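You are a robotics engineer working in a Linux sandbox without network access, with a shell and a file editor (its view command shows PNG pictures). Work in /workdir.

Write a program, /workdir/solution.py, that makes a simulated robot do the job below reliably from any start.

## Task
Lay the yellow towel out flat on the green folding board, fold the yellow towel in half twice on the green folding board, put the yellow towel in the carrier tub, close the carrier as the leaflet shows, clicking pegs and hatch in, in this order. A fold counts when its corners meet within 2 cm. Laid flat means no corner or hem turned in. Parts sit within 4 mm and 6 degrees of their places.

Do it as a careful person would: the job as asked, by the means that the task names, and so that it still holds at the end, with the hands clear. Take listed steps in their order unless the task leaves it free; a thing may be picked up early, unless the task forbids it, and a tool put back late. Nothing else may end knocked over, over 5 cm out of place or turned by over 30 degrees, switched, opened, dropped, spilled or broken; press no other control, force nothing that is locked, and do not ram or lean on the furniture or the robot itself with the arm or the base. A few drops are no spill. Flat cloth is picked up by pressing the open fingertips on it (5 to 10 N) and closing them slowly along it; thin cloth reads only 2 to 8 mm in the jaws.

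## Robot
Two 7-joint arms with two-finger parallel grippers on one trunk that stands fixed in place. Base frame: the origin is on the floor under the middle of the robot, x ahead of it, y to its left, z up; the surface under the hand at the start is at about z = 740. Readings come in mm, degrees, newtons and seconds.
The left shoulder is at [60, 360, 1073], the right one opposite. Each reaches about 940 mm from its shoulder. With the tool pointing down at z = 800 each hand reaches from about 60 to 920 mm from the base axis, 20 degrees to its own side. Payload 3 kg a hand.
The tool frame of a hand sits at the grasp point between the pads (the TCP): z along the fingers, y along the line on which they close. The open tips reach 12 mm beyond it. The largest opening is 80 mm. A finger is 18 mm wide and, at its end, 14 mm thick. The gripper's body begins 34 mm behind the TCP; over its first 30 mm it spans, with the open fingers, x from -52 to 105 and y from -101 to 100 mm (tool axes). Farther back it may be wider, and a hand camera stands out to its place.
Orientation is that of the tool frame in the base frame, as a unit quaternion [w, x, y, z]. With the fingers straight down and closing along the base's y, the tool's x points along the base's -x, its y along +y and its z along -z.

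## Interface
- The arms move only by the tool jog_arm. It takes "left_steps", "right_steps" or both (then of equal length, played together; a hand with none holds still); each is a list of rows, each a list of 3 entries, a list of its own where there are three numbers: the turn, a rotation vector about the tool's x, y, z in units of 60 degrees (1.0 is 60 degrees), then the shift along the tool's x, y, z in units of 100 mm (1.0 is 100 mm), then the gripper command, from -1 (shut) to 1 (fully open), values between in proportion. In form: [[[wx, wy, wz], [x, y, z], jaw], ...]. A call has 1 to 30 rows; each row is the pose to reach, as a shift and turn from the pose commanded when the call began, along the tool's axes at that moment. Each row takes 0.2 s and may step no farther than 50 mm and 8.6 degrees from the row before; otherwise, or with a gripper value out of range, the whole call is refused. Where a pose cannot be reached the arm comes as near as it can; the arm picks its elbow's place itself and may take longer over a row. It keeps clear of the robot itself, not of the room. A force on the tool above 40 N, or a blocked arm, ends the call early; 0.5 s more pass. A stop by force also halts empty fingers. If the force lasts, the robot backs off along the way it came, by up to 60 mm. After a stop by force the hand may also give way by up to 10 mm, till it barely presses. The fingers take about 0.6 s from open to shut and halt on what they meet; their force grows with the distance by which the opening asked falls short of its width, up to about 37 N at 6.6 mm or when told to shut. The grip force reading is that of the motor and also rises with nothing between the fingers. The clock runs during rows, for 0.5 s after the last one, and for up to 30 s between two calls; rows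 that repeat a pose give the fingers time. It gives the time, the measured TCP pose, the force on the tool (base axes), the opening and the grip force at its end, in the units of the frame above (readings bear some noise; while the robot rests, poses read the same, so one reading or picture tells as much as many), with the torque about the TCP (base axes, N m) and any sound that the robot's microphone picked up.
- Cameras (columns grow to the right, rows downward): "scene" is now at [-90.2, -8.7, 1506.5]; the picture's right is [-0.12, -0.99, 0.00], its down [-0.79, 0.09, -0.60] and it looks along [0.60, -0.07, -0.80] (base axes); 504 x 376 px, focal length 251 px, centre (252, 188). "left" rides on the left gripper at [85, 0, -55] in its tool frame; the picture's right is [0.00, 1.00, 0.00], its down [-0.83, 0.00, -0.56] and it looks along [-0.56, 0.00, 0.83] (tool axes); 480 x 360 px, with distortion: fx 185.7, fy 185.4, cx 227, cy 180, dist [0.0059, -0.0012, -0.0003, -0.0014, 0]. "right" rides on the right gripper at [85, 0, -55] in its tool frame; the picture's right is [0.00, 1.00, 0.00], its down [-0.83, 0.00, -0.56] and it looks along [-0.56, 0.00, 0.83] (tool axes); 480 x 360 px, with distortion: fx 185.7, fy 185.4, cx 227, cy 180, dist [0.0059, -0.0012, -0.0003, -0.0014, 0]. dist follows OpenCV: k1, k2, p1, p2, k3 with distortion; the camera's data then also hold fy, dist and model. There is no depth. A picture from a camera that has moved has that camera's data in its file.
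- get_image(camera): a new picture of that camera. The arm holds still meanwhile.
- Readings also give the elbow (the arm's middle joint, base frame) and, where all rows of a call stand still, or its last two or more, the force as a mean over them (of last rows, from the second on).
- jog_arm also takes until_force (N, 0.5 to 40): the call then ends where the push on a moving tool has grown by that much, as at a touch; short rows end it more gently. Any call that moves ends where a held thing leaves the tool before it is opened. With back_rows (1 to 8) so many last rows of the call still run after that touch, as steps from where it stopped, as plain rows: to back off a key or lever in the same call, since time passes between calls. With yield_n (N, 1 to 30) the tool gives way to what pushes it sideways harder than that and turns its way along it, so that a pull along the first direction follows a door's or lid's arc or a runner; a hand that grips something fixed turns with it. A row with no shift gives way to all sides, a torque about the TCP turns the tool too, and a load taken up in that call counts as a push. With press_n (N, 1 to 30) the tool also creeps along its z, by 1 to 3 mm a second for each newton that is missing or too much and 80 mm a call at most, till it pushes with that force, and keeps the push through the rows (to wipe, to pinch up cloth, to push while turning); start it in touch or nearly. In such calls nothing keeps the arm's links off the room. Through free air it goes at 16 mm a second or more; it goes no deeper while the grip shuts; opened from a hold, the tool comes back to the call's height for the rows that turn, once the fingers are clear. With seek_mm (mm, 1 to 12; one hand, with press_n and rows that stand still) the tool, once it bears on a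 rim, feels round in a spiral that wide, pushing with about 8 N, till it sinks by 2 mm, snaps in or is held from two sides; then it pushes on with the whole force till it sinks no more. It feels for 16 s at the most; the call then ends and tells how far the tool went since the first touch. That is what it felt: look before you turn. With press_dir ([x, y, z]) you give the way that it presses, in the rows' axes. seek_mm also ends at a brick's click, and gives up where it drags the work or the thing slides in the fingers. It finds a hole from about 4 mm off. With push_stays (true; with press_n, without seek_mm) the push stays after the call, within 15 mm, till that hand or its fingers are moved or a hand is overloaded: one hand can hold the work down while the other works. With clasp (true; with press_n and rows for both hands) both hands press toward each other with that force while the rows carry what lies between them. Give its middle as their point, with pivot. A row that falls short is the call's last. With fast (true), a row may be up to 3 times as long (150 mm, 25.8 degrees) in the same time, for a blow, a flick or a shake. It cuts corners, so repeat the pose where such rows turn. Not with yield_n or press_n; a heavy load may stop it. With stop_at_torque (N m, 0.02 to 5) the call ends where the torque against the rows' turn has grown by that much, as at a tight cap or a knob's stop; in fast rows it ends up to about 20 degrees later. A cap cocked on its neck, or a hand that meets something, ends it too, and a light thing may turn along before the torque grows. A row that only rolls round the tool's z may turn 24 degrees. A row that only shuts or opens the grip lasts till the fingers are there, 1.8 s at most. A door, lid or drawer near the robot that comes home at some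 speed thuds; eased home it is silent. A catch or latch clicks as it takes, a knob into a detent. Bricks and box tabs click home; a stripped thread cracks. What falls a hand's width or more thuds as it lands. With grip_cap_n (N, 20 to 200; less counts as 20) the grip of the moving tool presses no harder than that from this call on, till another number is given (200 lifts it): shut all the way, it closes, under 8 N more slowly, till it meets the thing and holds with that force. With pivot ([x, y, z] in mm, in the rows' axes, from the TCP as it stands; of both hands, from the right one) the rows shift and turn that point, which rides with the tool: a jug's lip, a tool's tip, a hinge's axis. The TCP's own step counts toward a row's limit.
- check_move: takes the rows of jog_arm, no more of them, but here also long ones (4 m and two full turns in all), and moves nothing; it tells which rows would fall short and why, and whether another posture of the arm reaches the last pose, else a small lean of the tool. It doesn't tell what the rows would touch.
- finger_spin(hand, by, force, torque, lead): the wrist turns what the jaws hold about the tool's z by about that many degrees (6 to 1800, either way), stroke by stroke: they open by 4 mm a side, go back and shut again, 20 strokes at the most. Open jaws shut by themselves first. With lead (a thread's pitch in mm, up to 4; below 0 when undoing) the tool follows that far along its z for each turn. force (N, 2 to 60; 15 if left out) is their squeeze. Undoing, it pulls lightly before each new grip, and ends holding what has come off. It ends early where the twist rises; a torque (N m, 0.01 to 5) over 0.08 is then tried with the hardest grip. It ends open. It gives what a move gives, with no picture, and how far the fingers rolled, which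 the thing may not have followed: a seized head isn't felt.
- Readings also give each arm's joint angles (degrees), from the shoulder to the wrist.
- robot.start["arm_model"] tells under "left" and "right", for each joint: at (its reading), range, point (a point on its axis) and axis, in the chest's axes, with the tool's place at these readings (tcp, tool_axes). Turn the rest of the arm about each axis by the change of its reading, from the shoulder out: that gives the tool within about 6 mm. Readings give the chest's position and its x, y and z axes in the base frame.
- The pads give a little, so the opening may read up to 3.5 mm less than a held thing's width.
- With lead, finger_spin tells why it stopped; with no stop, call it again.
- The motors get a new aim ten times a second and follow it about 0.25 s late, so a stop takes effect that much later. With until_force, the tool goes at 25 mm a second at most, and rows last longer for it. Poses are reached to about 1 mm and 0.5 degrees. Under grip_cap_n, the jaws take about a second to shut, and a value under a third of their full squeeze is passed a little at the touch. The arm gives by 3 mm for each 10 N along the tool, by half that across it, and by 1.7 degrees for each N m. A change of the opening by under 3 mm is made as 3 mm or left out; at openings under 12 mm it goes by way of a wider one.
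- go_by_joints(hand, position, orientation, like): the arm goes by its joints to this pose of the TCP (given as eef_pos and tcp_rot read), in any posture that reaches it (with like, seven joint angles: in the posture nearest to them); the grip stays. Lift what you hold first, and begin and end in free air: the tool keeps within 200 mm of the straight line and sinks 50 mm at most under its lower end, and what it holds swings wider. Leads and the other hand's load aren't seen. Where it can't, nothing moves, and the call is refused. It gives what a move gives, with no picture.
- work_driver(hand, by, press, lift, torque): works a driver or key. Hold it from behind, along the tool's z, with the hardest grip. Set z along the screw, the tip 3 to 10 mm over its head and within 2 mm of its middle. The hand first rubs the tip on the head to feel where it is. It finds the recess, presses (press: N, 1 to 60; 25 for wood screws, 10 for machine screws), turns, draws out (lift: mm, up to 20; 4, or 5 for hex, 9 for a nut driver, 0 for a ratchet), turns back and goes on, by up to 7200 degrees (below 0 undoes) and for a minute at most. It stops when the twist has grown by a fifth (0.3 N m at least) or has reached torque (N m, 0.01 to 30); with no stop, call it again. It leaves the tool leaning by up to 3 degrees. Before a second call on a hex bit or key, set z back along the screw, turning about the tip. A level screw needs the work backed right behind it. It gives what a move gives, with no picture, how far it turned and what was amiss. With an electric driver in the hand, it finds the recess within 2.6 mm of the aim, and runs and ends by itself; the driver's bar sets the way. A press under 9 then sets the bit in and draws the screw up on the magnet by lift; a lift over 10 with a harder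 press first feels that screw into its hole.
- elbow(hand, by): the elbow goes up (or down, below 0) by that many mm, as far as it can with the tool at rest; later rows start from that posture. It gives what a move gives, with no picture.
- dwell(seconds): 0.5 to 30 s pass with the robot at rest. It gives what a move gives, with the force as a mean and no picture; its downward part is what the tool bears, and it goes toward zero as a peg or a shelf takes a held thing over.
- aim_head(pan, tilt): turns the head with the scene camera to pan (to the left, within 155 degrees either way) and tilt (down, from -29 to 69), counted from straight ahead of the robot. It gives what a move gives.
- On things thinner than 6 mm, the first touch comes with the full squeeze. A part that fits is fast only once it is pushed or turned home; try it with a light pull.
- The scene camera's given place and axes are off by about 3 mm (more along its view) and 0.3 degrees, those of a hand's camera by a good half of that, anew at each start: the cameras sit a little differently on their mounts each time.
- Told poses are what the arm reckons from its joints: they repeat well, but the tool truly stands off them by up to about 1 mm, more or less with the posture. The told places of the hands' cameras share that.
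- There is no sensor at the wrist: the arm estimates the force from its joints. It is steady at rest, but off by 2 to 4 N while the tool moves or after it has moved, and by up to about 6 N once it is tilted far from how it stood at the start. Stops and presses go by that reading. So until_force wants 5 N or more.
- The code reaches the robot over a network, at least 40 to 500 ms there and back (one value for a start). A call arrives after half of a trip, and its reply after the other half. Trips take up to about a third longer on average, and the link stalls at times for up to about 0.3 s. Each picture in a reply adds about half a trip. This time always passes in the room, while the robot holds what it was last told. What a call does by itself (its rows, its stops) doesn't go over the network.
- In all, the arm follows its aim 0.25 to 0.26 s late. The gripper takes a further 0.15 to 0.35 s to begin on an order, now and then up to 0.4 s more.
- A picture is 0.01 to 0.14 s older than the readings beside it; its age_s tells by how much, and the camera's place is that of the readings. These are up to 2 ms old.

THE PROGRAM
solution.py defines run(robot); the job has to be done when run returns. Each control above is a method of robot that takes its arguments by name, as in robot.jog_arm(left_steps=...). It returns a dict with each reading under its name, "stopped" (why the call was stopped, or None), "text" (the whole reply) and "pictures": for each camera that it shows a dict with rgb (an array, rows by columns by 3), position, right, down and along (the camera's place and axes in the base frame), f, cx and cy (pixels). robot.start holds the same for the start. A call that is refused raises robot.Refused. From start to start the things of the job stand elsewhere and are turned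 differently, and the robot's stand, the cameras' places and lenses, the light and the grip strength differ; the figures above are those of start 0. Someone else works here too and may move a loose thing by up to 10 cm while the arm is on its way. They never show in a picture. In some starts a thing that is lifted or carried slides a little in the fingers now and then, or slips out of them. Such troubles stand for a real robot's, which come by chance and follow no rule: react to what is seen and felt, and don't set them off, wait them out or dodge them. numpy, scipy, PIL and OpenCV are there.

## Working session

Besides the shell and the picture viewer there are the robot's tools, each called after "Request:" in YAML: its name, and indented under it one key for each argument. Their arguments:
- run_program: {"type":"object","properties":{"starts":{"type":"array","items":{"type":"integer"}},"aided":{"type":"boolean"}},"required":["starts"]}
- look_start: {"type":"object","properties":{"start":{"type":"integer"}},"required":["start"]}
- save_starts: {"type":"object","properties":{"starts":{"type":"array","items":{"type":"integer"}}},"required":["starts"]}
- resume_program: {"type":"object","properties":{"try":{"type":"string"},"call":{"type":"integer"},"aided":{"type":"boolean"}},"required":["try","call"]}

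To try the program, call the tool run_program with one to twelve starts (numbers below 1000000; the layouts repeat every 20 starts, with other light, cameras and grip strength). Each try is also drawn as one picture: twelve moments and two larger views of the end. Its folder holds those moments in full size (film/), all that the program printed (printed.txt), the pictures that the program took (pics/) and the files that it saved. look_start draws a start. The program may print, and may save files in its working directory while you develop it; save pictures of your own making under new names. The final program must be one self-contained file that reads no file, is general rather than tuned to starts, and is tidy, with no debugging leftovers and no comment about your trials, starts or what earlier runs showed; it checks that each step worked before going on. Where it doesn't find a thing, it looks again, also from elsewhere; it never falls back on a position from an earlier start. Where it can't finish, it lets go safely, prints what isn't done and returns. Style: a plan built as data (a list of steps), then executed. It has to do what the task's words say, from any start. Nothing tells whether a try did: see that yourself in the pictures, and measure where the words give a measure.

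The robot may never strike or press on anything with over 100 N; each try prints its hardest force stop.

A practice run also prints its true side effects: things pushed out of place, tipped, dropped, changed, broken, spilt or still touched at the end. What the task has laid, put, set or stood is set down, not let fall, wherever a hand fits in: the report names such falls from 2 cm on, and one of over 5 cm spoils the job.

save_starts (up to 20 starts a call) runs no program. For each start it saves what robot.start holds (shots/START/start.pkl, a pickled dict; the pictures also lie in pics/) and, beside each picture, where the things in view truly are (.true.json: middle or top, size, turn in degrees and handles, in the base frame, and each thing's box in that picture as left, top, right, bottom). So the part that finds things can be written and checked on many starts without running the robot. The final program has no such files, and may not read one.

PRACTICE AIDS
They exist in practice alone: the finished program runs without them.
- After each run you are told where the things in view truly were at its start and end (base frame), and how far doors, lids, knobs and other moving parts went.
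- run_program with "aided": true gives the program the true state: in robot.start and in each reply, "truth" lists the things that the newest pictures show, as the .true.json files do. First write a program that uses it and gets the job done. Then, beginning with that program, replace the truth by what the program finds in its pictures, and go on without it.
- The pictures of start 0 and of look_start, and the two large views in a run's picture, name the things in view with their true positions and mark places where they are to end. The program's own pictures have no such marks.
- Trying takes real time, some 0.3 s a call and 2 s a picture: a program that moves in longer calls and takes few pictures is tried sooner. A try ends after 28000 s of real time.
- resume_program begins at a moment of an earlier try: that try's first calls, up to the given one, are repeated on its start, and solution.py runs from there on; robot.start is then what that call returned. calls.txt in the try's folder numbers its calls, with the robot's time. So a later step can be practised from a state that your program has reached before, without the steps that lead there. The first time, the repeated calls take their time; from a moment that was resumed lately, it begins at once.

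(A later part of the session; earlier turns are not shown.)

Request:
run_program:
  starts: [263,264,265,266,267,268,269,270,271,272,273,274]
  aided: true

```text
start 263: the program ran to its end; ended at 1053 s after 491 calls; force stops 0; side effects: none; picture: runs/069_start263/film.png
truly, at the start (base frame, mm): yellow towel middle [494.0, -95.0, 764.0], its own corners [[630.0, -228.0, 758.0], [615.0, 76.0, 759.0], [454.0, -63.0, 764.0], [372.0, -229.0, 759.0]], 77% lying open; green folding board top [470.0, -97.0, 756.0], turned 89.0 degrees; carrier tub top [498.0, 228.0, 744.0], turned -90.0 degrees; carrier cover middle [474.0, -508.0, 795.0], turned -167.0 degrees; drinking bottle middle [687.0, -255.0, 790.0], turned -97.0 degrees; cover peg middle [694.0, 270.0, 750.0], turned 6.0 degrees; cover peg middle [772.0, 200.0, 750.0], turned 0.0 degrees; feeding hatch middle [679.0, -325.0, 776.0], turned 83.0 degrees; carrier tub middle [498.0, 228.0, 771.0], turned -90.0 degrees; peg block middle [685.0, 113.0, 751.0], turned -90.0 degrees; bottle block middle [683.0, -293.0, 757.0], turned -97.0 degrees; green folding board middle [470.0, -97.0, 748.0], turned -91.0 degrees; leaflet middle [847.0, -102.0, 873.0], turned -87.0 degrees
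truly, at the end (base frame, mm): yellow towel middle [489.0, 216.0, 760.0], its own corners [[560.0, 287.0, 766.0], [557.0, 286.0, 747.0], [565.0, 290.0, 752.0], [569.0, 286.0, 758.0]], 24% lying open; green folding board top [470.0, -97.0, 756.0], turned 89.0 degrees; carrier cover middle [493.0, 228.0, 848.0], turned -90.0 degrees; drinking bottle middle [577.0, 227.0, 912.0], turned -21.0 degrees; feeding hatch middle [413.0, 228.0, 873.0], turned 107.0 degrees
truly, parts that move: door lever turns from 0 (shut) to 40 (open) degrees: -0 at the start, -0 to -0 on the way, -0 at the end
failed: []

start 264: the program ran to its end; ended at 933 s after 462 calls; force stops 0; side effects: none; picture: runs/069_start264/film.png
truly, at the start (base frame, mm): yellow towel middle [529.0, -53.0, 764.0], its own corners [[666.0, -185.0, 759.0], [649.0, 119.0, 759.0], [489.0, -21.0, 764.0], [408.0, -188.0, 759.0]], 78% lying open; green folding board top [525.0, -53.0, 756.0], turned 92.0 degrees; carrier tub top [548.0, 278.0, 744.0], turned -90.0 degrees; carrier cover middle [505.0, -449.0, 795.0], turned 102.0 degrees; drinking bottle middle [767.0, -143.0, 757.0], turned 58.0 degrees; cover peg middle [756.0, 49.0, 750.0], turned 151.0 degrees; cover peg middle [740.0, -12.0, 750.0], turned -149.0 degrees; feeding hatch middle [751.0, -320.0, 776.0], turned 94.0 degrees; carrier tub middle [548.0, 278.0, 771.0], turned -90.0 degrees; peg block middle [735.0, 163.0, 751.0], turned -90.0 degrees; green folding board middle [525.0, -53.0, 748.0], turned -88.0 degrees; bottle block middle [748.0, -287.0, 757.0], turned -86.0 degrees
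truly, at the end (base frame, mm): yellow towel middle [546.0, 276.0, 762.0], its own corners [[620.0, 348.0, 767.0], [612.0, 348.0, 747.0], [625.0, 345.0, 751.0], [627.0, 345.0, 757.0]], 23% lying open; green folding board top [526.0, -53.0, 756.0], turned 92.0 degrees; carrier cover middle [550.0, 280.0, 848.0], turned -90.0 degrees; drinking bottle middle [636.0, 280.0, 882.0], turned -151.0 degrees; cover peg middle [403.0, 280.0, 802.0], turned -162.0 degrees; feeding hatch middle [470.0, 280.0, 873.0], turned 107.0 degrees
truly, parts that move: door lever turns from 0 (shut) to 40 (open) degrees: -0 at the start, -0 to -0 on the way, -0 at the end
failed: []

start 265: the program ran to its end; ended at 1498 s after 617 calls; force stops 1, the hardest at 40 N; side effects: none; picture: runs/069_start265/film.png
truly, at the start (base frame, mm): yellow towel middle [594.0, 105.0, 764.0], its own corners [[730.0, -28.0, 759.0], [715.0, 277.0, 759.0], [554.0, 137.0, 764.0], [472.0, -29.0, 759.0]], 77% lying open; green folding board top [588.0, 98.0, 756.0], turned 90.0 degrees; carrier tub top [598.0, 428.0, 744.0], turned -90.0 degrees; carrier cover middle [615.0, -294.0, 795.0], turned 4.0 degrees; drinking bottle middle [777.0, 82.0, 757.0], turned -165.0 degrees; cover peg middle [819.0, 425.0, 750.0], turned -57.0 degrees; cover peg middle [803.0, -1.0, 750.0], turned -20.0 degrees; feeding hatch middle [790.0, -156.0, 776.0], turned 92.0 degrees; carrier tub middle [598.0, 428.0, 771.0], turned -90.0 degrees; bottle block middle [789.0, -123.0, 757.0], turned -88.0 degrees; green folding board middle [588.0, 98.0, 748.0], turned -90.0 degrees
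truly, at the end (base frame, mm): yellow towel middle [599.0, 422.0, 760.0], its own corners [[665.0, 501.0, 763.0], [654.0, 495.0, 747.0], [670.0, 497.0, 750.0], [675.0, 498.0, 755.0]], 25% lying open; green folding board top [588.0, 98.0, 756.0], turned 90.0 degrees; carrier cover middle [601.0, 430.0, 848.0], turned -90.0 degrees; drinking bottle middle [686.0, 431.0, 882.0], turned -61.0 degrees; cover peg middle [454.0, 429.0, 802.0], turned -169.0 degrees; feeding hatch middle [521.0, 429.0, 873.0], turned 145.0 degrees
failed: []

start 266: the program ran to its end; ended at 1100 s after 527 calls; force stops 0; side effects: carrier peg0 on the floor; picture: runs/069_start266/film.png
truly, at the start (base frame, mm): yellow towel middle [537.0, -95.0, 764.0], its own corners [[665.0, -235.0, 759.0], [666.0, 70.0, 759.0], [498.0, -61.0, 764.0], [408.0, -223.0, 759.0]], 76% lying open; green folding board top [538.0, -102.0, 756.0], turned 90.0 degrees; carrier tub top [548.0, 228.0, 744.0], turned -90.0 degrees; carrier cover middle [553.0, -538.0, 795.0], turned -176.0 degrees; drinking bottle middle [743.0, 16.0, 757.0], turned 135.0 degrees; cover peg middle [774.0, 192.0, 750.0], turned 43.0 degrees; cover peg middle [741.0, -111.0, 750.0], turned -50.0 degrees; feeding hatch middle [751.0, -357.0, 776.0], turned 93.0 degrees; carrier tub middle [548.0, 228.0, 771.0], turned -90.0 degrees; bottle block middle [750.0, -324.0, 757.0], turned -87.0 degrees; green folding board middle [538.0, -102.0, 748.0], turned -90.0 degrees; peg block middle [735.0, 113.0, 751.0], turned -90.0 degrees
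truly, at the end (base frame, mm): yellow towel middle [548.0, 217.0, 759.0], its own corners [[614.0, 296.0, 765.0], [613.0, 290.0, 747.0], [621.0, 291.0, 751.0], [621.0, 295.0, 757.0]], 25% lying open; green folding board top [538.0, -102.0, 756.0], turned 90.0 degrees; carrier cover middle [547.0, 230.0, 848.0], turned -90.0 degrees; drinking bottle middle [633.0, 230.0, 882.0], turned 29.0 degrees; feeding hatch middle [467.0, 230.0, 873.0], turned 175.0 degrees
truly, parts that move: door lever turns from 0 (shut) to 40 (open) degrees: -0 at the start, -0 to -0 on the way, -0 at the end
failed: ['click the near peg in', 'click the far peg in']

start 267: the program ran to its end; ended at 1117 s after 553 calls; force stops 0; side effects: none; picture: runs/069_start267/film.png
truly, at the start (base frame, mm): yellow towel middle [544.0, 105.0, 764.0], its own corners [[680.0, -28.0, 759.0], [665.0, 276.0, 759.0], [504.0, 137.0, 764.0], [422.0, -29.0, 759.0]], 77% lying open; green folding board top [526.0, 98.0, 756.0], turned 89.0 degrees; carrier tub top [548.0, 428.0, 744.0], turned -90.0 degrees; carrier cover middle [616.0, -346.0, 795.0], turned -83.0 degrees; drinking bottle middle [783.0, 76.0, 757.0], turned -34.0 degrees; cover peg middle [781.0, 199.0, 750.0], turned -135.0 degrees; cover peg middle [772.0, 419.0, 750.0], turned 138.0 degrees; feeding hatch middle [764.0, -99.0, 776.0], turned 103.0 degrees; carrier tub middle [548.0, 428.0, 771.0], turned -90.0 degrees; green folding board middle [526.0, 98.0, 748.0], turned -91.0 degrees; peg block middle [735.0, 313.0, 751.0], turned -90.0 degrees; bottle block middle [757.0, -67.0, 757.0], turned -77.0 degrees
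truly, at the end (base frame, mm): yellow towel middle [548.0, 420.0, 759.0], its own corners [[622.0, 496.0, 765.0], [609.0, 491.0, 747.0], [625.0, 492.0, 749.0], [622.0, 495.0, 756.0]], 25% lying open; green folding board top [526.0, 98.0, 756.0], turned 89.0 degrees; carrier cover middle [549.0, 427.0, 848.0], turned -90.0 degrees; drinking bottle middle [635.0, 427.0, 882.0], turned 119.0 degrees; cover peg middle [403.0, 428.0, 802.0], turned 180.0 degrees; feeding hatch middle [467.0, 415.0, 862.0], turned 107.0 degrees
truly, parts that move: door lever turns from 0 (shut) to 40 (open) degrees: -0 at the start, -0 to -0 on the way, -0 at the end
failed: ['click the hatch in']

start 268: the program ran to its end; ended at 1105 s after 516 calls; force stops 0; side effects: none; picture: runs/069_start268/film.png
truly, at the start (base frame, mm): yellow towel middle [435.0, 110.0, 764.0], its own corners [[575.0, -19.0, 759.0], [550.0, 285.0, 759.0], [394.0, 141.0, 764.0], [317.0, -28.0, 759.0]], 77% lying open; green folding board top [438.0, 98.0, 756.0], turned 90.0 degrees; carrier tub top [448.0, 428.0, 744.0], turned -90.0 degrees; carrier cover middle [437.0, -243.0, 795.0], turned -91.0 degrees; drinking bottle middle [635.0, -87.0, 790.0], turned -90.0 degrees; cover peg middle [703.0, 370.0, 750.0], turned -170.0 degrees; cover peg middle [649.0, 187.0, 750.0], turned -170.0 degrees; feeding hatch middle [635.0, -158.0, 776.0], turned 90.0 degrees; bottle block middle [635.0, -125.0, 757.0], turned -90.0 degrees; leaflet middle [802.0, 29.0, 873.0], turned -95.0 degrees; carrier tub middle [448.0, 428.0, 771.0], turned -90.0 degrees; peg block middle [635.0, 313.0, 751.0], turned -90.0 degrees; green folding board middle [438.0, 98.0, 748.0], turned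 -90.0 degrees
truly, at the end (base frame, mm): yellow towel middle [447.0, 426.0, 760.0], its own corners [[517.0, 500.0, 763.0], [510.0, 496.0, 747.0], [523.0, 497.0, 752.0], [521.0, 498.0, 757.0]], 25% lying open; green folding board top [438.0, 98.0, 756.0], turned 90.0 degrees; carrier cover middle [447.0, 432.0, 848.0], turned -89.0 degrees; drinking bottle middle [532.0, 433.0, 882.0], turned -4.0 degrees; cover peg middle [301.0, 429.0, 802.0], turned -169.0 degrees; feeding hatch middle [367.0, 431.0, 873.0], turned 127.0 degrees
truly, parts that move: door lever turns from 0 (shut) to 40 (open) degrees: -0 at the start, -0 to -0 on the way, -0 at the end
failed: []

start 269: the program ran to its end; ended at 1155 s after 536 calls; force stops 0; side effects: none; picture: runs/069_start269/film.png
truly, at the start (base frame, mm): yellow towel middle [433.0, -56.0, 764.0], its own corners [[570.0, -188.0, 759.0], [553.0, 117.0, 759.0], [393.0, -24.0, 764.0], [312.0, -191.0, 759.0]], 77% lying open; green folding board top [434.0, -47.0, 756.0], turned 89.0 degrees; carrier tub top [448.0, 278.0, 744.0], turned -90.0 degrees; carrier cover middle [445.0, -463.0, 795.0], turned -88.0 degrees; drinking bottle middle [634.0, -127.0, 757.0], turned 137.0 degrees; cover peg middle [639.0, -17.0, 750.0], turned 143.0 degrees; cover peg middle [668.0, 57.0, 750.0], turned -6.0 degrees; feeding hatch middle [638.0, -294.0, 776.0], turned 92.0 degrees; bottle block middle [637.0, -261.0, 757.0], turned -88.0 degrees; peg block middle [635.0, 163.0, 751.0], turned -90.0 degrees; leaflet middle [819.0, -79.0, 873.0], turned -90.0 degrees; carrier tub middle [448.0, 278.0, 771.0], turned -90.0 degrees; green folding board middle [434.0, -47.0, 748.0], turned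 -91.0 degrees
truly, at the end (base frame, mm): yellow towel middle [447.0, 272.0, 759.0], its own corners [[516.0, 350.0, 763.0], [512.0, 343.0, 747.0], [518.0, 345.0, 752.0], [526.0, 347.0, 757.0]], 25% lying open; green folding board top [434.0, -47.0, 756.0], turned 89.0 degrees; carrier cover middle [450.0, 279.0, 848.0], turned -90.0 degrees; drinking bottle middle [535.0, 279.0, 882.0], turned -22.0 degrees; cover peg middle [303.0, 278.0, 802.0], turned 179.0 degrees; feeding hatch middle [370.0, 278.0, 873.0], turned 145.0 degrees
truly, parts that move: door lever turns from 0 (shut) to 40 (open) degrees: -0 at the start, -0 to -0 on the way, -0 at the end
failed: []

start 270: the program ran to its end; ended at 925 s after 440 calls; force stops 0; side effects: none; picture: runs/069_start270/film.png
truly, at the start (base frame, mm): yellow towel middle [485.0, -55.0, 764.0], its own corners [[613.0, -196.0, 759.0], [615.0, 109.0, 759.0], [446.0, -21.0, 764.0], [355.0, -182.0, 759.0]], 76% lying open; green folding board top [481.0, -53.0, 756.0], turned 91.0 degrees; carrier tub top [498.0, 278.0, 744.0], turned -90.0 degrees; carrier cover middle [502.0, -449.0, 795.0], turned -174.0 degrees; drinking bottle middle [690.0, -158.0, 757.0], turned 116.0 degrees; cover peg middle [694.0, -33.0, 750.0], turned -150.0 degrees; cover peg middle [767.0, 145.0, 750.0], turned 22.0 degrees; feeding hatch middle [700.0, -315.0, 776.0], turned 87.0 degrees; carrier tub middle [498.0, 278.0, 771.0], turned -90.0 degrees; bottle block middle [701.0, -282.0, 757.0], turned -93.0 degrees; peg block middle [685.0, 163.0, 751.0], turned -90.0 degrees; green folding board middle [481.0, -53.0, 748.0], turned -89.0 degrees; leaflet middle [866.0, -141.0, 873.0], turned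 -94.0 degrees
truly, at the end (base frame, mm): yellow towel middle [495.0, 272.0, 758.0], its own corners [[563.0, 349.0, 762.0], [562.0, 342.0, 747.0], [571.0, 342.0, 751.0], [572.0, 348.0, 756.0]], 25% lying open; green folding board top [482.0, -53.0, 756.0], turned 91.0 degrees; carrier cover middle [499.0, 279.0, 848.0], turned -90.0 degrees; drinking bottle middle [584.0, 279.0, 882.0], turned -130.0 degrees; cover peg middle [861.0, 137.0, 750.0], turned -82.0 degrees; feeding hatch middle [419.0, 279.0, 873.0], turned 114.0 degrees
truly, parts that move: door lever turns from 0 (shut) to 40 (open) degrees: -0 at the start, -0 to -0 on the way, -0 at the end
failed: ['click the far peg in']

start 271: the program ran to its end; ended at 1187 s after 555 calls; force stops 0; side effects: none; picture: runs/069_start271/film.png
truly, at the start (base frame, mm): yellow towel middle [488.0, -14.0, 764.0], its own corners [[620.0, -151.0, 759.0], [613.0, 154.0, 759.0], [448.0, 19.0, 764.0], [362.0, -145.0, 759.0]], 78% lying open; green folding board top [488.0, -2.0, 756.0], turned 90.0 degrees; carrier tub top [498.0, 328.0, 744.0], turned -90.0 degrees; carrier cover middle [498.0, -337.0, 795.0], turned -90.0 degrees; drinking bottle middle [781.0, -301.0, 757.0], turned 166.0 degrees; cover peg middle [702.0, 113.0, 750.0], turned 134.0 degrees; cover peg middle [690.0, 29.0, 750.0], turned -80.0 degrees; feeding hatch middle [685.0, -250.0, 776.0], turned 90.0 degrees; carrier tub middle [498.0, 328.0, 771.0], turned -90.0 degrees; bottle block middle [685.0, -217.0, 757.0], turned -90.0 degrees; peg block middle [685.0, 213.0, 751.0], turned -90.0 degrees; green folding board middle [488.0, -2.0, 748.0], turned -90.0 degrees; leaflet middle [847.0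, 24.0, 873.0], turned -90.0 degrees
truly, at the end (base frame, mm): yellow towel middle [496.0, 321.0, 760.0], its own corners [[564.0, 395.0, 777.0], [546.0, 383.0, 747.0], [568.0, 392.0, 754.0], [572.0, 391.0, 759.0]], 24% lying open; green folding board top [488.0, -2.0, 756.0], turned 90.0 degrees; carrier cover middle [498.0, 329.0, 848.0], turned -90.0 degrees; cover peg middle [352.0, 327.0, 802.0], turned 78.0 degrees; feeding hatch middle [418.0, 329.0, 873.0], turned -179.0 degrees
truly, parts that move: door lever turns from 0 (shut) to 40 (open) degrees: -0 at the start, -0 to -0 on the way, -0 at the end
failed: ['stand the bottle in the cover']

start 272: the program ran to its end; ended at 1539 s after 678 calls; force stops 0; side effects: none; picture: runs/069_start272/film.png
truly, at the start (base frame, mm): yellow towel middle [594.0, 55.0, 764.0], its own corners [[730.0, -78.0, 759.0], [715.0, 226.0, 759.0], [554.0, 87.0, 764.0], [472.0, -79.0, 759.0]], 77% lying open; green folding board top [569.0, 47.0, 756.0], turned 90.0 degrees; carrier tub top [598.0, 378.0, 744.0], turned -90.0 degrees; carrier cover middle [594.0, -311.0, 795.0], turned -88.0 degrees; drinking bottle middle [766.0, 85.0, 757.0], turned -18.0 degrees; cover peg middle [833.0, 81.0, 750.0], turned 85.0 degrees; cover peg middle [849.0, 354.0, 750.0], turned 71.0 degrees; feeding hatch middle [807.0, -169.0, 776.0], turned 90.0 degrees; carrier tub middle [598.0, 378.0, 771.0], turned -90.0 degrees; bottle block middle [807.0, -136.0, 757.0], turned -90.0 degrees; green folding board middle [569.0, 47.0, 748.0], turned -90.0 degrees; peg block middle [785.0, 263.0, 751.0], turned -90.0 degrees
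truly, at the end (base frame, mm): yellow towel middle [596.0, 375.0, 760.0], its own corners [[666.0, 448.0, 764.0], [665.0, 444.0, 747.0], [675.0, 440.0, 752.0], [677.0, 446.0, 757.0]], 24% lying open; green folding board top [569.0, 47.0, 756.0], turned 90.0 degrees; carrier cover middle [596.0, 383.0, 848.0], turned -91.0 degrees; drinking bottle middle [681.0, 381.0, 882.0], turned -129.0 degrees; feeding hatch middle [516.0, 385.0, 873.0], turned -57.0 degrees
failed: ['click the near peg in', 'click the far peg in']

start 273: the program ran to its end; ended at 1042 s after 465 calls; force stops 0; side effects: none; picture: runs/069_start273/film.png
truly, at the start (base frame, mm): yellow towel middle [437.0, -14.0, 764.0], its own corners [[574.0, -147.0, 759.0], [557.0, 158.0, 759.0], [397.0, 18.0, 764.0], [316.0, -149.0, 759.0]], 78% lying open; green folding board top [433.0, 7.0, 756.0], turned 89.0 degrees; carrier tub top [448.0, 328.0, 744.0], turned -90.0 degrees; carrier cover middle [435.0, -386.0, 795.0], turned 175.0 degrees; drinking bottle middle [640.0, -365.0, 757.0], turned -96.0 degrees; cover peg middle [665.0, 61.0, 750.0], turned -74.0 degrees; cover peg middle [638.0, -62.0, 750.0], turned -62.0 degrees; feeding hatch middle [646.0, -242.0, 776.0], turned 94.0 degrees; peg block middle [635.0, 213.0, 751.0], turned -90.0 degrees; carrier tub middle [448.0, 328.0, 771.0], turned -90.0 degrees; bottle block middle [644.0, -209.0, 757.0], turned -86.0 degrees; green folding board middle [433.0, 7.0, 748.0], turned -91.0 degrees; leaflet middle [813.0, -38.0, 873.0], turned -86.0 degrees
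truly, at the end (base frame, mm): yellow towel middle [447.0, 312.0, 762.0], its own corners [[509.0, 389.0, 769.0], [506.0, 391.0, 747.0], [515.0, 392.0, 752.0], [520.0, 394.0, 758.0]], 23% lying open; green folding board top [433.0, 7.0, 756.0], turned 89.0 degrees; carrier cover middle [448.0, 330.0, 848.0], turned -90.0 degrees; drinking bottle middle [532.0, 330.0, 882.0], turned -178.0 degrees; cover peg middle [302.0, 329.0, 802.0], turned -170.0 degrees; feeding hatch middle [368.0, 330.0, 873.0], turned 146.0 degrees
truly, parts that move: door lever turns from 0 (shut) to 40 (open) degrees: -0 at the start, -0 to -0 on the way, -0 at the end
failed: []

start 274: the program ran to its end; ended at 1098 s after 552 calls; force stops 0; side effects: none; picture: runs/069_start274/film.png
truly, at the start (base frame, mm): yellow towel middle [542.0, 79.0, 764.0], its own corners [[674.0, -58.0, 759.0], [667.0, 247.0, 759.0], [502.0, 112.0, 764.0], [416.0, -52.0, 759.0]], 77% lying open; green folding board top [538.0, 98.0, 756.0], turned 90.0 degrees; carrier tub top [548.0, 428.0, 744.0], turned -90.0 degrees; carrier cover middle [537.0, -267.0, 795.0], turned -94.0 degrees; drinking bottle middle [741.0, 155.0, 757.0], turned -9.0 degrees; cover peg middle [783.0, 55.0, 750.0], turned 1.0 degrees; cover peg middle [735.0, -28.0, 750.0], turned -106.0 degrees; feeding hatch middle [756.0, -188.0, 776.0], turned 86.0 degrees; bottle block middle [759.0, -155.0, 757.0], turned -94.0 degrees; carrier tub middle [548.0, 428.0, 771.0], turned -90.0 degrees; green folding board middle [538.0, 98.0, 748.0], turned -90.0 degrees; peg block middle [735.0, 313.0, 751.0], turned -90.0 degrees; leaflet middle [921.0, 78.0, 873.0], turned -89.0 degrees
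truly, at the end (base frame, mm): yellow towel middle [545.0, 418.0, 760.0], its own corners [[618.0, 484.0, 765.0], [608.0, 492.0, 747.0], [621.0, 493.0, 751.0], [622.0, 486.0, 758.0]], 24% lying open; green folding board top [538.0, 98.0, 756.0], turned 90.0 degrees; carrier cover middle [547.0, 429.0, 848.0], turned -90.0 degrees; drinking bottle middle [633.0, 429.0, 882.0], turned -146.0 degrees; cover peg middle [393.0, 430.0, 812.0], turned -90.0 degrees; cover peg middle [670.0, 345.0, 876.0], turned -9.0 degrees; feeding hatch middle [467.0, 429.0, 873.0], turned 156.0 degrees
failed: ['click the far peg in']
```

```bash
cd /workdir; ls; ls runs | tail -20; cp -r dev dev_bak10; wc -l dev/p*.py
```

```text
dev
dev_bak1
dev_bak2
dev_bak3
dev_bak4
dev_bak5
dev_bak6
dev_bak7
dev_bak8
dev_bak9
pics
runs
shots
solution.py
start0
v
068_start255
068_start256
068_start257
068_start258
068_start259
068_start260
068_start261
068_start262
069_start263
069_start264
069_start265
069_start266
069_start267
069_start268
069_start269
069_start270
069_start271
069_start272
069_start273
069_start274
    77 dev/p0_head.py
    81 dev/p1_geometry.py
   221 dev/p2_camera.py
   128 dev/p3_arm.py
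   266 dev/p4_robot.py
   327 dev/p5_find.py
   540 dev/p6_towel.py
   391 dev/p7_parts.py
    85 dev/p8_plan.py
    10 dev/pv.py
  2126 total
```

```bash
cd /workdir/dev; cat p7_parts.py
```

```text
# ---------------------------------------------------------------- handling the rigid parts

Grip = collections.namedtuple('Grip', 'pose width opening fits price')
Reach = collections.namedtuple('Reach', 'cost pose angles')
Move = collections.namedtuple('Move', 'cost hand grip take put origin goal')
NOWHERE = Reach(np.inf, None, None)

# Each part's place: the thing it goes into, its pose there, how deep it sinks in, and from what height on it has entered.
HOMES = {
    'cover': ('tub', frame([0, 0, SEAT]), 9.0, 4.5),
    'peg near': ('cover', frame([-146, 0, 17]), 18.0, 14.5),
    'peg far': ('cover', frame([146, 0, 17]), 18.0, 14.5),
    'hatch': ('cover', frame([-80, 0, PLATE + 12.7]), 6.8, 3.3),
    'bottle': ('cover', frame([85, 0, PLATE + 32]), 11.0, 4.0),
}
CLICKING = ('peg', 'hatch')
REGRIP = 1.5


def grips(kind):
    """The ways to hold a part, as the tool in the part's frame; those for tight spots have a price."""
    if kind == 'cover':
        return [Grip(frame([0, 0, 102], tool(yaw, lean)), 14, 40, True, 0)
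                for yaw in (-90, 90) for lean in (0, -15, 15, -30, 30)]
    leans = {'peg': (3, 6, 12, 20, 60, 75, 90, 105, 120, 135), 'hatch': (0, 15, 30),
             'bottle': (0, 20, 40, 55, 65, 75, 90, 105, 120)}[kind]
    width, ways = 2 * RADII[kind], []
    for lean in sorted({sign * lean for lean in leans for sign in (-1, 1)}):
        cosine, sine = abs(np.cos(np.radians(lean))), abs(np.sin(np.radians(lean)))
        end_on = abs(lean) <= 30
        along = 15 if kind == 'bottle' else (TIP * cosine + 9 * sine - 5.5) * end_on
        rise = max(TIP * sine + 9 * cosine + 1.5 - RADII[kind], 5 * (kind == 'peg' and end_on)) * (kind != 'hatch')
        shifts = (0, -15, -34) if kind == 'bottle' and abs(lean) > 50 else (0,)
        for shift, more in itertools.product(shifts, (0,) if end_on else (0, 3, 6.5)):
            if rise + more < 7:
                pose = frame([-np.sign(lean) * (rise + more), 0, along + shift], tool(0, lean))
                ways += [Grip(pose, width, width + slack, kind != 'peg' or end_on, more / 6 - shift / 100 + price)
                         for slack, price in ((20, 0), (9, 0.5))]
    for side in (-90, 90):
        if kind == 'bottle':
            ways.append(Grip(frame([17, 0, -5.5], turn(X, side) @ tool(0, -90)), 75, OPEN, False, 3))
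        if kind == 'peg':
            for skew, middle, width, price in ((0, -9, 35, 0.3), (20, -8, 35, 1), (-20, -8, 35, 1), (70, 0, 23, 1), (-70, 0, 23, 1)):
                ways += [Grip(frame([rise, 0, middle], turn(X, side + skew) @ tool(0, -90)), width, width + slack, False,
                              price + more) for rise in (3.5, 6) for slack, more in ((18, 0), (9, 0.5))]
    return ways


def head_grips(kind):
    """The ways to hold an overturned peg by its head, or an overturned hatch across its flange."""
    leans = [sign * lean for lean in range(100, 180, 15) for sign in (-1, 1)]
    if kind == 'hatch':
        return [Grip(frame([0, 0, -11.2], tool(0, lean)), 56, opening, False, 0) for lean in leans for opening in (OPEN, 68)]
    return [Grip(frame([0, 0, 5.5 - np.abs(toward(lean)) @ [TIP, 9, 0]], tool(0, lean)), 20, opening, False, 0)
            for lean in leans for opening in (40, 29)]


def outline_balls(kind):
    """A thing as points all over its boxes."""
    return np.vstack([lattice(*(np.linspace(a, b, int((b - a) / 40) + 2) for a, b in zip(low, high)), [0])
                      for low, high in SHAPES[kind]])


def hover(pose, share=1.0):
    """Where the hand waits and looks before it takes something, or a share of the way there."""
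    return shifted(pose, share * (65 * Z if pose[2, 2] < -0.85 else 28 * Z - 42 * pose[:3, 2]))


class Parts:
    """Taking, re-gripping and fitting the cover, the pegs, the hatch and the bottle."""

    def __init__(self, hands, eyes):
        self.hands, self.eyes, self.things = hands, eyes, hands.things
        self.held = None
        self.fitted = {}
        self.missed = collections.defaultdict(list)

    def rests(self, name):
        """Free places where a part can be set down to be gripped anew."""
        kind, board, cover = kind_of(name), self.things['board'], self.things['cover']
        if kind == 'cover':
            places = [board @ level(0, y, 16, yaw) for y in (40, -20) for yaw in range(0, 360, 45)]
        elif kind == 'hatch':
            places = [board @ frame([x, y, 16 + 19.5]) for x, y in ((0, 40), (0, -60))]
        else:
            places = [board @ lying(0, 20, 16 + RADII[kind], yaw) for yaw in range(0, 360, 30)]
        if kind == 'peg':
            places += [cover @ lying(x, side * 79, PLATE + 10, -90 * side) for x in (-37.5, 37.5, 100) for side in (-1, 1)]
        return self.vacant(name, places, ('board', 'cover'))

    def vacant(self, name, places, floors):
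        room = clearance(posed(outline_balls(kind_of(name)), places), self.hands.obstacles([name, *floors])[1:])
        return [place for place, free in zip(places, room) if free > 15]

    def reaches(self, name, places, ways):
        """The best way to each grip at each place, by hand, place and grip. The part lies at the first place."""
        hands, best = self.hands, collections.defaultdict(lambda: NOWHERE)
        groups = collections.defaultdict(list)
        spins = np.array([level(0, 0, 0, spin) for spin in ([0] if name == 'cover' else range(0, 360, 9))])
        for (where, place), (how, grip) in itertools.product(enumerate(places), enumerate(ways)):
            poses = place @ spins[::1 if abs(place[2, 2]) < 0.9 else 2] @ grip.pose
            usable = (np.abs(poses[:, 2, 1]) < (0.32 if where == 0 else 0.17)) & (poses[:, 2, 2] < 0.02)
            groups[grip.opening] += [(where, how, pose) for pose in poses[usable]]
        for opening, group in filter(lambda item: item[1], groups.items()):
            wheres, hows, poses = (np.array(column) for column in zip(*group))
            balls = posed(hand_balls(opening, 2), poses)
            free = clearance(balls, hands.obstacles([name])) > 0.5
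            if not free.any():
                continue
            wheres, hows, poses, balls = wheres[free], hows[free], poses[free], balls[free]
            risk = 1.0 * (clearance(balls, hands.obstacles([name], 3.5)) < 0.5)
            for missed in self.missed[name]:
                risk += 2 * (np.abs((poses[:, :3, 1:3] * missed[:3, 1:3]).sum(1)).min(1) > 0.93)
            prices = 0.3 * (1 + poses[:, 2, 2]) + 2 * np.abs(poses[:, 2, 1]) + risk * (wheres == 0)
            shares = [0.7 if np.allclose(place, self.eyes.home(name)) else 1.0 for place in places]
            courses = [[hover(pose, shares[where]), hover(pose, 0.35), pose] for where, pose in zip(wheres, poses)]
            for hand in HANDS:
                costs, angles = hands.rate(hand, courses, opening, [name])
                for where, how, pose, cost, posture in zip(wheres, hows, poses, costs + prices, angles):
                    if cost < best[hand, where, how].cost:
                        best[hand, where, how] = Reach(cost, pose, posture)
        return best

    def moves(self, name, places):
        """A function that gives the best move of a part between two of the places, by their numbers."""
        ways = (head_grips if tilt_of(places[0]) > OVERTURNED else grips)(kind_of(name))
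        takes = self.reaches(name, places[:1], ways)
        costs = [min(takes[hand, 0, how].cost for hand in HANDS) + grip.price for how, grip in enumerate(ways)]
        ways = [grip for how, grip in enumerate(ways) if not grip.price or how in np.argsort(costs)[:8]]
        best = self.reaches(name, places, ways)

        def move(start, end, home=False):
            options = [Move(best[hand, start, how].cost + best[hand, end, how].cost + grip.price, hand, grip,
                            best[hand, start, how], best[hand, end, how], places[start], None if home else places[end])
                       for hand in HANDS for how, grip in enumerate(ways) if grip.fits or not home]
            return min(options, key=lambda option: option.cost)
        return move

    def plan(self, name):
        """The next move of a part: straight home if one grip serves both ends, else to a rest on the way."""
        places = [self.things[name], self.eyes.home(name), *self.rests(name)]
        move, rests = self.moves(name, places), range(2, len(places))
        onward = {rest: move(rest, 1, True).cost + REGRIP for rest in rests}
        onward = {rest: min(onward[rest], *(move(rest, other).cost + REGRIP + onward[other] for other in rests))
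                  for rest in rests}
        direct = move(0, 1, True)
        hides_home = name == 'cover' and places[0][2, 3] > BOARD_TOP + 10
        chains = [] if hides_home else [(direct.cost, direct)]
        chains += [(move(0, rest).cost + onward[rest], move(0, rest)) for rest in rests]
        cost, first = min(chains, key=lambda chain: chain[0], default=(np.inf, direct))
        log('PLAN', name, 'direct', direct.cost, 'best', cost, first.hand, first.goal[:3, 3] if first.goal is not None else 'home', *([] if not np.isfinite(cost) else ['take z', (first.take.pose[:3, 2] * 10).round().astype(int), first.take.cost, 'put z', (first.put.pose[:3, 2] * 10).round().astype(int), first.put.cost, 'w', first.grip.width, first.grip.opening]))
        if not np.isfinite(cost):
            raise Trouble(f'there is no way to take the {name} to its place')
        return first

    def transfer(self, name, places):
        """Lift a thing and set it down at the best of some places."""
        move = self.moves(name, [self.things[name], *places])
        best = min((move(0, end + 1) for end in range(len(places))), key=lambda option: option.cost, default=NOWHERE)
        log('TRANSFER', name, best.cost, *([best.hand, best.goal[:3, 3], tilt_of(best.goal), best.take.pose[:3, 2] * 10, best.put.pose[:3, 2] * 10] if np.isfinite(best.cost) else []))
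        if not np.isfinite(best.cost):
            raise Trouble(f'there is no room to move the {name}')
        self.take(name, best)
        self.set_down(best.put, best.goal)
        self.missed[name].clear()

    def put_aside(self, name, away):
        places = [shifted(self.things[name], far * away + aside * np.cross(Z, away))
                  for far, aside in lattice((45, 70), (0, -30, 30))]
        self.transfer(name, self.vacant(name, places, ()))

    def tip_over(self, name):
        """Set an overturned part down on the board, tilted so far back that it sinks onto its side or its foot."""
        tilts = {'peg': (105, 120), 'hatch': (50, 70)}[kind_of(name)]
        places = [self.things['board'] @ level(0, 20, 16, yaw) @ touching(kind_of(name), tilt)
                  for yaw, tilt in lattice(range(0, 360, 45), tilts)]
        self.transfer(name, self.vacant(name, places, ['board']))
        self.things[name] = frame(at_height(places[0][:3, 3], BOARD_TOP)) @ stances(kind_of(name), 'board')[0]

    def check_hold(self):
        name, move = self.held
        if not move.grip.width - 5 < self.hands.opening(move.hand) < move.grip.width + 3:
            raise Trouble(f'the {name} is not in the jaws as it should be')

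    def sight(self, name, move):
        """Wait above a part and look at it; gives the tool pose that takes it, or None if it is not seen there."""
        before, planned = self.things[name], move.take.pose
        self.hands.travel(move.hand, hover(planned), move.take.angles, OPEN)
        picture = self.eyes.take(move.hand)
        if not self.eyes.find(picture, name):
            return None
        now, sight = self.things[name], unit(before[:3, 3] - picture.position)
        goal, shift = now @ np.linalg.inv(before) @ planned, (now - before)[:3, 3]
        if sight[2] > -0.4:
            across = unit(np.cross(sight, Z))
            goal = shifted(planned, across * (across @ shift))
        elif name != 'cover' and now[2, 2] * before[2, 2] > 0.7:
            goal = shifted(planned, shift)
        log('CORR', name, goal[:3, 3] - planned[:3, 3], angle_between(goal, planned), LASTSCORE[0] * 100)
        return goal if np.linalg.norm((goal - planned)[:3, 3]) < 14 and angle_between(goal, planned) < 14 else None

    def take(self, name, move):
        """Grip and lift a part. If it is not seen from above its grip, a look from elsewhere must show it unmoved."""
        hands, hand, before = self.hands, move.hand, self.things[name]
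        goal = self.sight(name, move)
        if goal is None:
            self.things[name] = before
            now, goal = self.eyes.look(name, [hand]), move.take.pose
            log('AGAIN', name, (now - before)[:3, 3])
            if np.linalg.norm((now - before)[:3, 3]) > 4 or now[:, 2] @ before[:, 2] < 0.98 or name == 'cover':
                raise Trouble(f'the {name} has moved')
            hands.travel(hand, hover(goal), move.take.angles)
        self.missed[name].append(goal)
        hands.move(hand, hover(goal), hold=2, opening=move.grip.opening)
        hands.move(hand, hover(goal, 0.4), step=15, until_force=12)
        hands.move(hand, goal, step=5, until_force=10)
        hands.jaws([hand], *np.arange(move.grip.opening - 3.5, move.grip.width - 4, -3.5), 0)
        self.held = name, move._replace(take=move.take._replace(pose=goal), origin=self.things[name])
        self.check_hold()
        hands.load[hand] = posed(outline_balls(kind_of(name)), [np.linalg.inv(move.grip.pose)])[0]
        del self.things[name]
        hands.move(hand, shifted(goal, 12 * Z), shifted(goal, 45 * Z), step=8)
        self.check_hold()

    def carry_to(self, reach, height):
        """Bring what is held to that height above a tool pose."""
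        hand, above = self.held[1].hand, shifted(reach.pose, height * Z)
        self.hands.travel(hand, above, self.hands.arms[hand].refine(above[None], reach.angles[None])[0][0])

    def let_go(self):
        hands, (_, move) = self.hands, self.held
        pose = hands.pose(move.hand)
        hands.jaws([move.hand], min(hands.opening(move.hand) + 5, OPEN), move.grip.opening)
        self.held, hands.load[move.hand] = None, NO_LOAD
        hands.through({move.hand: [hover(pose, 0.35), hover(pose, 0.7)]}, step=12)

    def set_down(self, reach, place):
        name, move = self.held
        self.carry_to(reach, 40)
        if self.hands.opening(move.hand) > 3:
            self.hands.through({move.hand: [shifted(reach.pose, -0.5 * Z)]}, step=3, until_force=7)
            self.things[name] = place
        self.let_go()

    def put_back(self):
        """Set what is still held down where it was taken; if the grip failed or lost it, just open."""
        if self.held:
            move = self.held[1]
            if len(self.hands.load[move.hand]) and self.hands.opening(move.hand) > 3:
                self.hands.through({move.hand: [shifted(self.hands.pose(move.hand), 40 * Z)]}, step=8)
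                self.set_down(move.take, move.origin)
            else:
                self.let_go()

    def push(self, hand, force, rows, **options):
        """Press straight down; tells if the arm could do so."""
        down = (-Z @ self.hands.pose(hand)[:3, :3]).tolist()
        stopped = self.hands.jaws([hand], *[0] * rows, press_n=force, press_dir=down, **options)
        log('PUSH', force, options, self.hands.pose(hand)[:3, 3])
        return not stopped and 'out of reach' not in self.hands.reading['text']

    def push_till_snap(self, hand, *forces):
        for force in forces:
            if 'snap' in self.hands.heard or not self.push(hand, force, 8):
                break

    def line_up(self, reach, height):
        """Bring a held part above its hole, and look past it at the cover; gives the reach that leads in."""
        hands, (name, move) = self.hands, self.held
        for _ in range(3):
            self.carry_to(reach, height)
            self.check_hold()
            before, picture = self.things['cover'], self.eyes.take(move.hand)
            picture.seen &= ~picture.cover_up(carry(picture.hand, hands.load[move.hand][:, :3]), 6)
            self.eyes.find(picture, 'cover')
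            if self.things['cover'][2, 3] != before[2, 3] or angle_between(self.things['cover'], before) > 45:
                self.things['cover'] = before
                log('LINE', name, 'unseen', LASTSCORE[0] * 100)
            aimed, reach = reach, reach._replace(pose=self.things['cover'] @ np.linalg.inv(before) @ reach.pose)
            log('LINE', name, (reach.pose - aimed.pose)[:3, 3], angle_between(reach.pose, aimed.pose), LASTSCORE[0] * 100)
            if span(reach.pose[:3, 3], aimed.pose[:3, 3]) < 7:
                return reach
        raise Trouble(f'the hole for the {name} cannot be made out')

    def sink(self, reach):
        """Lower what is held into its place, feeling for the way if it lands on the rim; tells if it has clicked."""
        hands, (name, move) = self.hands, self.held
        *_, depth, entered = HOMES[name]
        slack = 9 if name == 'bottle' else 3
        if name == 'cover':
            self.carry_to(reach, depth + 22)
        else:
            reach = self.line_up(reach, depth + 22 + 17 * (name == 'bottle'))
        self.check_hold()
        hands.forget('snap')

        def lack():
            return (hands.pose(move.hand) - reach.pose)[2, 3]

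        hands.through({move.hand: [shifted(reach.pose, rise * Z) for rise in (depth + 14, -4 - slack)]}, step=2, until_force=7)
        log('LACK', (hands.pose(move.hand) - reach.pose)[:3, 3], hands.force(move.hand), np.array(hands.reading[move.hand + '_wrist_torque']) * 100)
        if 1.5 < lack() < depth + 25:
            self.push_till_snap(move.hand, *((11, 17) if kind_of(name) in CLICKING else (9,)))
            log('LACK', (hands.pose(move.hand) - reach.pose)[:3, 3])
            if lack() > entered and 'snap' not in hands.heard:
                self.push(move.hand, 12, 2, seek_mm=7)
                log('LACK seek', (hands.pose(move.hand) - reach.pose)[:3, 3])
        if not -2.5 - slack < lack() < entered and 'snap' not in hands.heard:
            raise Trouble(f'the {name} does not go in')
        if kind_of(name) in CLICKING:
            self.push_till_snap(move.hand, 17, 24)
            log('LACK', (hands.pose(move.hand) - reach.pose)[:3, 3])
            found = frame(at_height(hands.pose(move.hand)[:3, 3], reach.pose[2, 3]), reach.pose[:3, :3])
            self.things['cover'] = shifted(self.things['cover'], (found - reach.pose)[:3, 3])
            self.fitted[name] = move.hand, reach._replace(pose=np.linalg.inv(self.things['cover']) @ found)
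        clicked = 'snap' in hands.heard and lack() < 4
        self.things[name] = self.eyes.home(name)
        self.let_go()
        return clicked

    def press_home(self, name):
        """Push on a part's top with the shut fingertips; tells how far it then stands proud."""
        hands, (hand, reach) = self.hands, self.fitted[name]
        pose = self.things['cover'] @ reach.pose
        if span(hands.pose(hand)[:3, 3], pose[:3, 3]) > 30:
            hands.travel(hand, hover(pose, 0.7), reach.angles)
        top = self.eyes.home(name)[2, 3] + PROFILES[kind_of(name)][-1][0]
        pose = frame(at_height(pose[:3, 3], top + np.abs(pose[2, :3]) @ [9, 0, TIP]), pose[:3, :3])
        hands.move(hand, shifted(pose, 28 * Z), opening=0, hold=4)
        hands.forget('snap')
        hands.through({hand: [shifted(pose, -2 * Z)]}, step=3, until_force=7)
        self.push_till_snap(hand, 14, 22, 30)
        lack = (hands.pose(hand) - pose)[2, 3]
        log('PROUD', name, lack)
        hands.through({hand: [shifted(pose, 30 * Z)]}, step=12)
        return lack

    def check_place(self, name):
        """See that a part lies where it belongs; the carrier may have shifted a little under it."""
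        home = self.eyes.home(name)
        pose = self.eyes.look(name)
        log('CHECK', name, (pose - home)[:3, 3], LASTSCORE[0] * 100, self.hands.heard)
        if name == 'cover':
            fine = span(pose[:3, 3], home[:3, 3]) < 15 and abs((pose - home)[2, 3]) < 4 and angle_between(pose, home) < 6
        else:
            if span(pose[:3, 3], home[:3, 3]) > 4:
                self.eyes.look('cover')
            fine = np.linalg.norm((pose - self.eyes.home(name))[:3, 3]) < 7 and pose[2, 2] > 0.99
        if not fine:
            raise Trouble(f'the {name} is not in its place')

    def insert(self, name):
        """Bring a part into its place, by way of rests where it has to be gripped anew; tells if it has clicked."""
        if name != 'cover':
            self.eyes.look('cover')
        for _ in range(6):
            if tilt_of(self.eyes.look(name)) > OVERTURNED:
                self.tip_over(name)
                continue
            move = self.plan(name)
            if move.goal is None and name == 'cover':
                self.eyes.look('tub', [move.hand])
                move = self.plan(name)
            self.take(name, move)
            if move.goal is None:
                return self.sink(move.put)
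            self.set_down(move.put, move.goal)
            self.missed[name].clear()
        raise Trouble(f'the {name} never came to lie so that it could be fitted')

    def place(self, name):
        self.insert(name)
        self.check_place(name)

    def click_in(self, name):
        """A part that has clicked is never pulled out again, only pressed; so are the others if one came loose."""
        hands = self.hands
        if name in self.fitted or not self.insert(name):
            clicked, lack = 'snap' in hands.heard, self.press_home(name)
            clicked |= 'snap' in hands.heard
            if lack > (3.5 if clicked else 1.2):
                if not clicked:
                    del self.fitted[name]
                raise Trouble(f'the {name} does not click in')
        if 'pop' in hands.heard:
            hands.forget('pop')
            for other in self.fitted:
                if self.press_home(other) > 3.5:
                    raise Trouble(f'the {other} has come loose')
```

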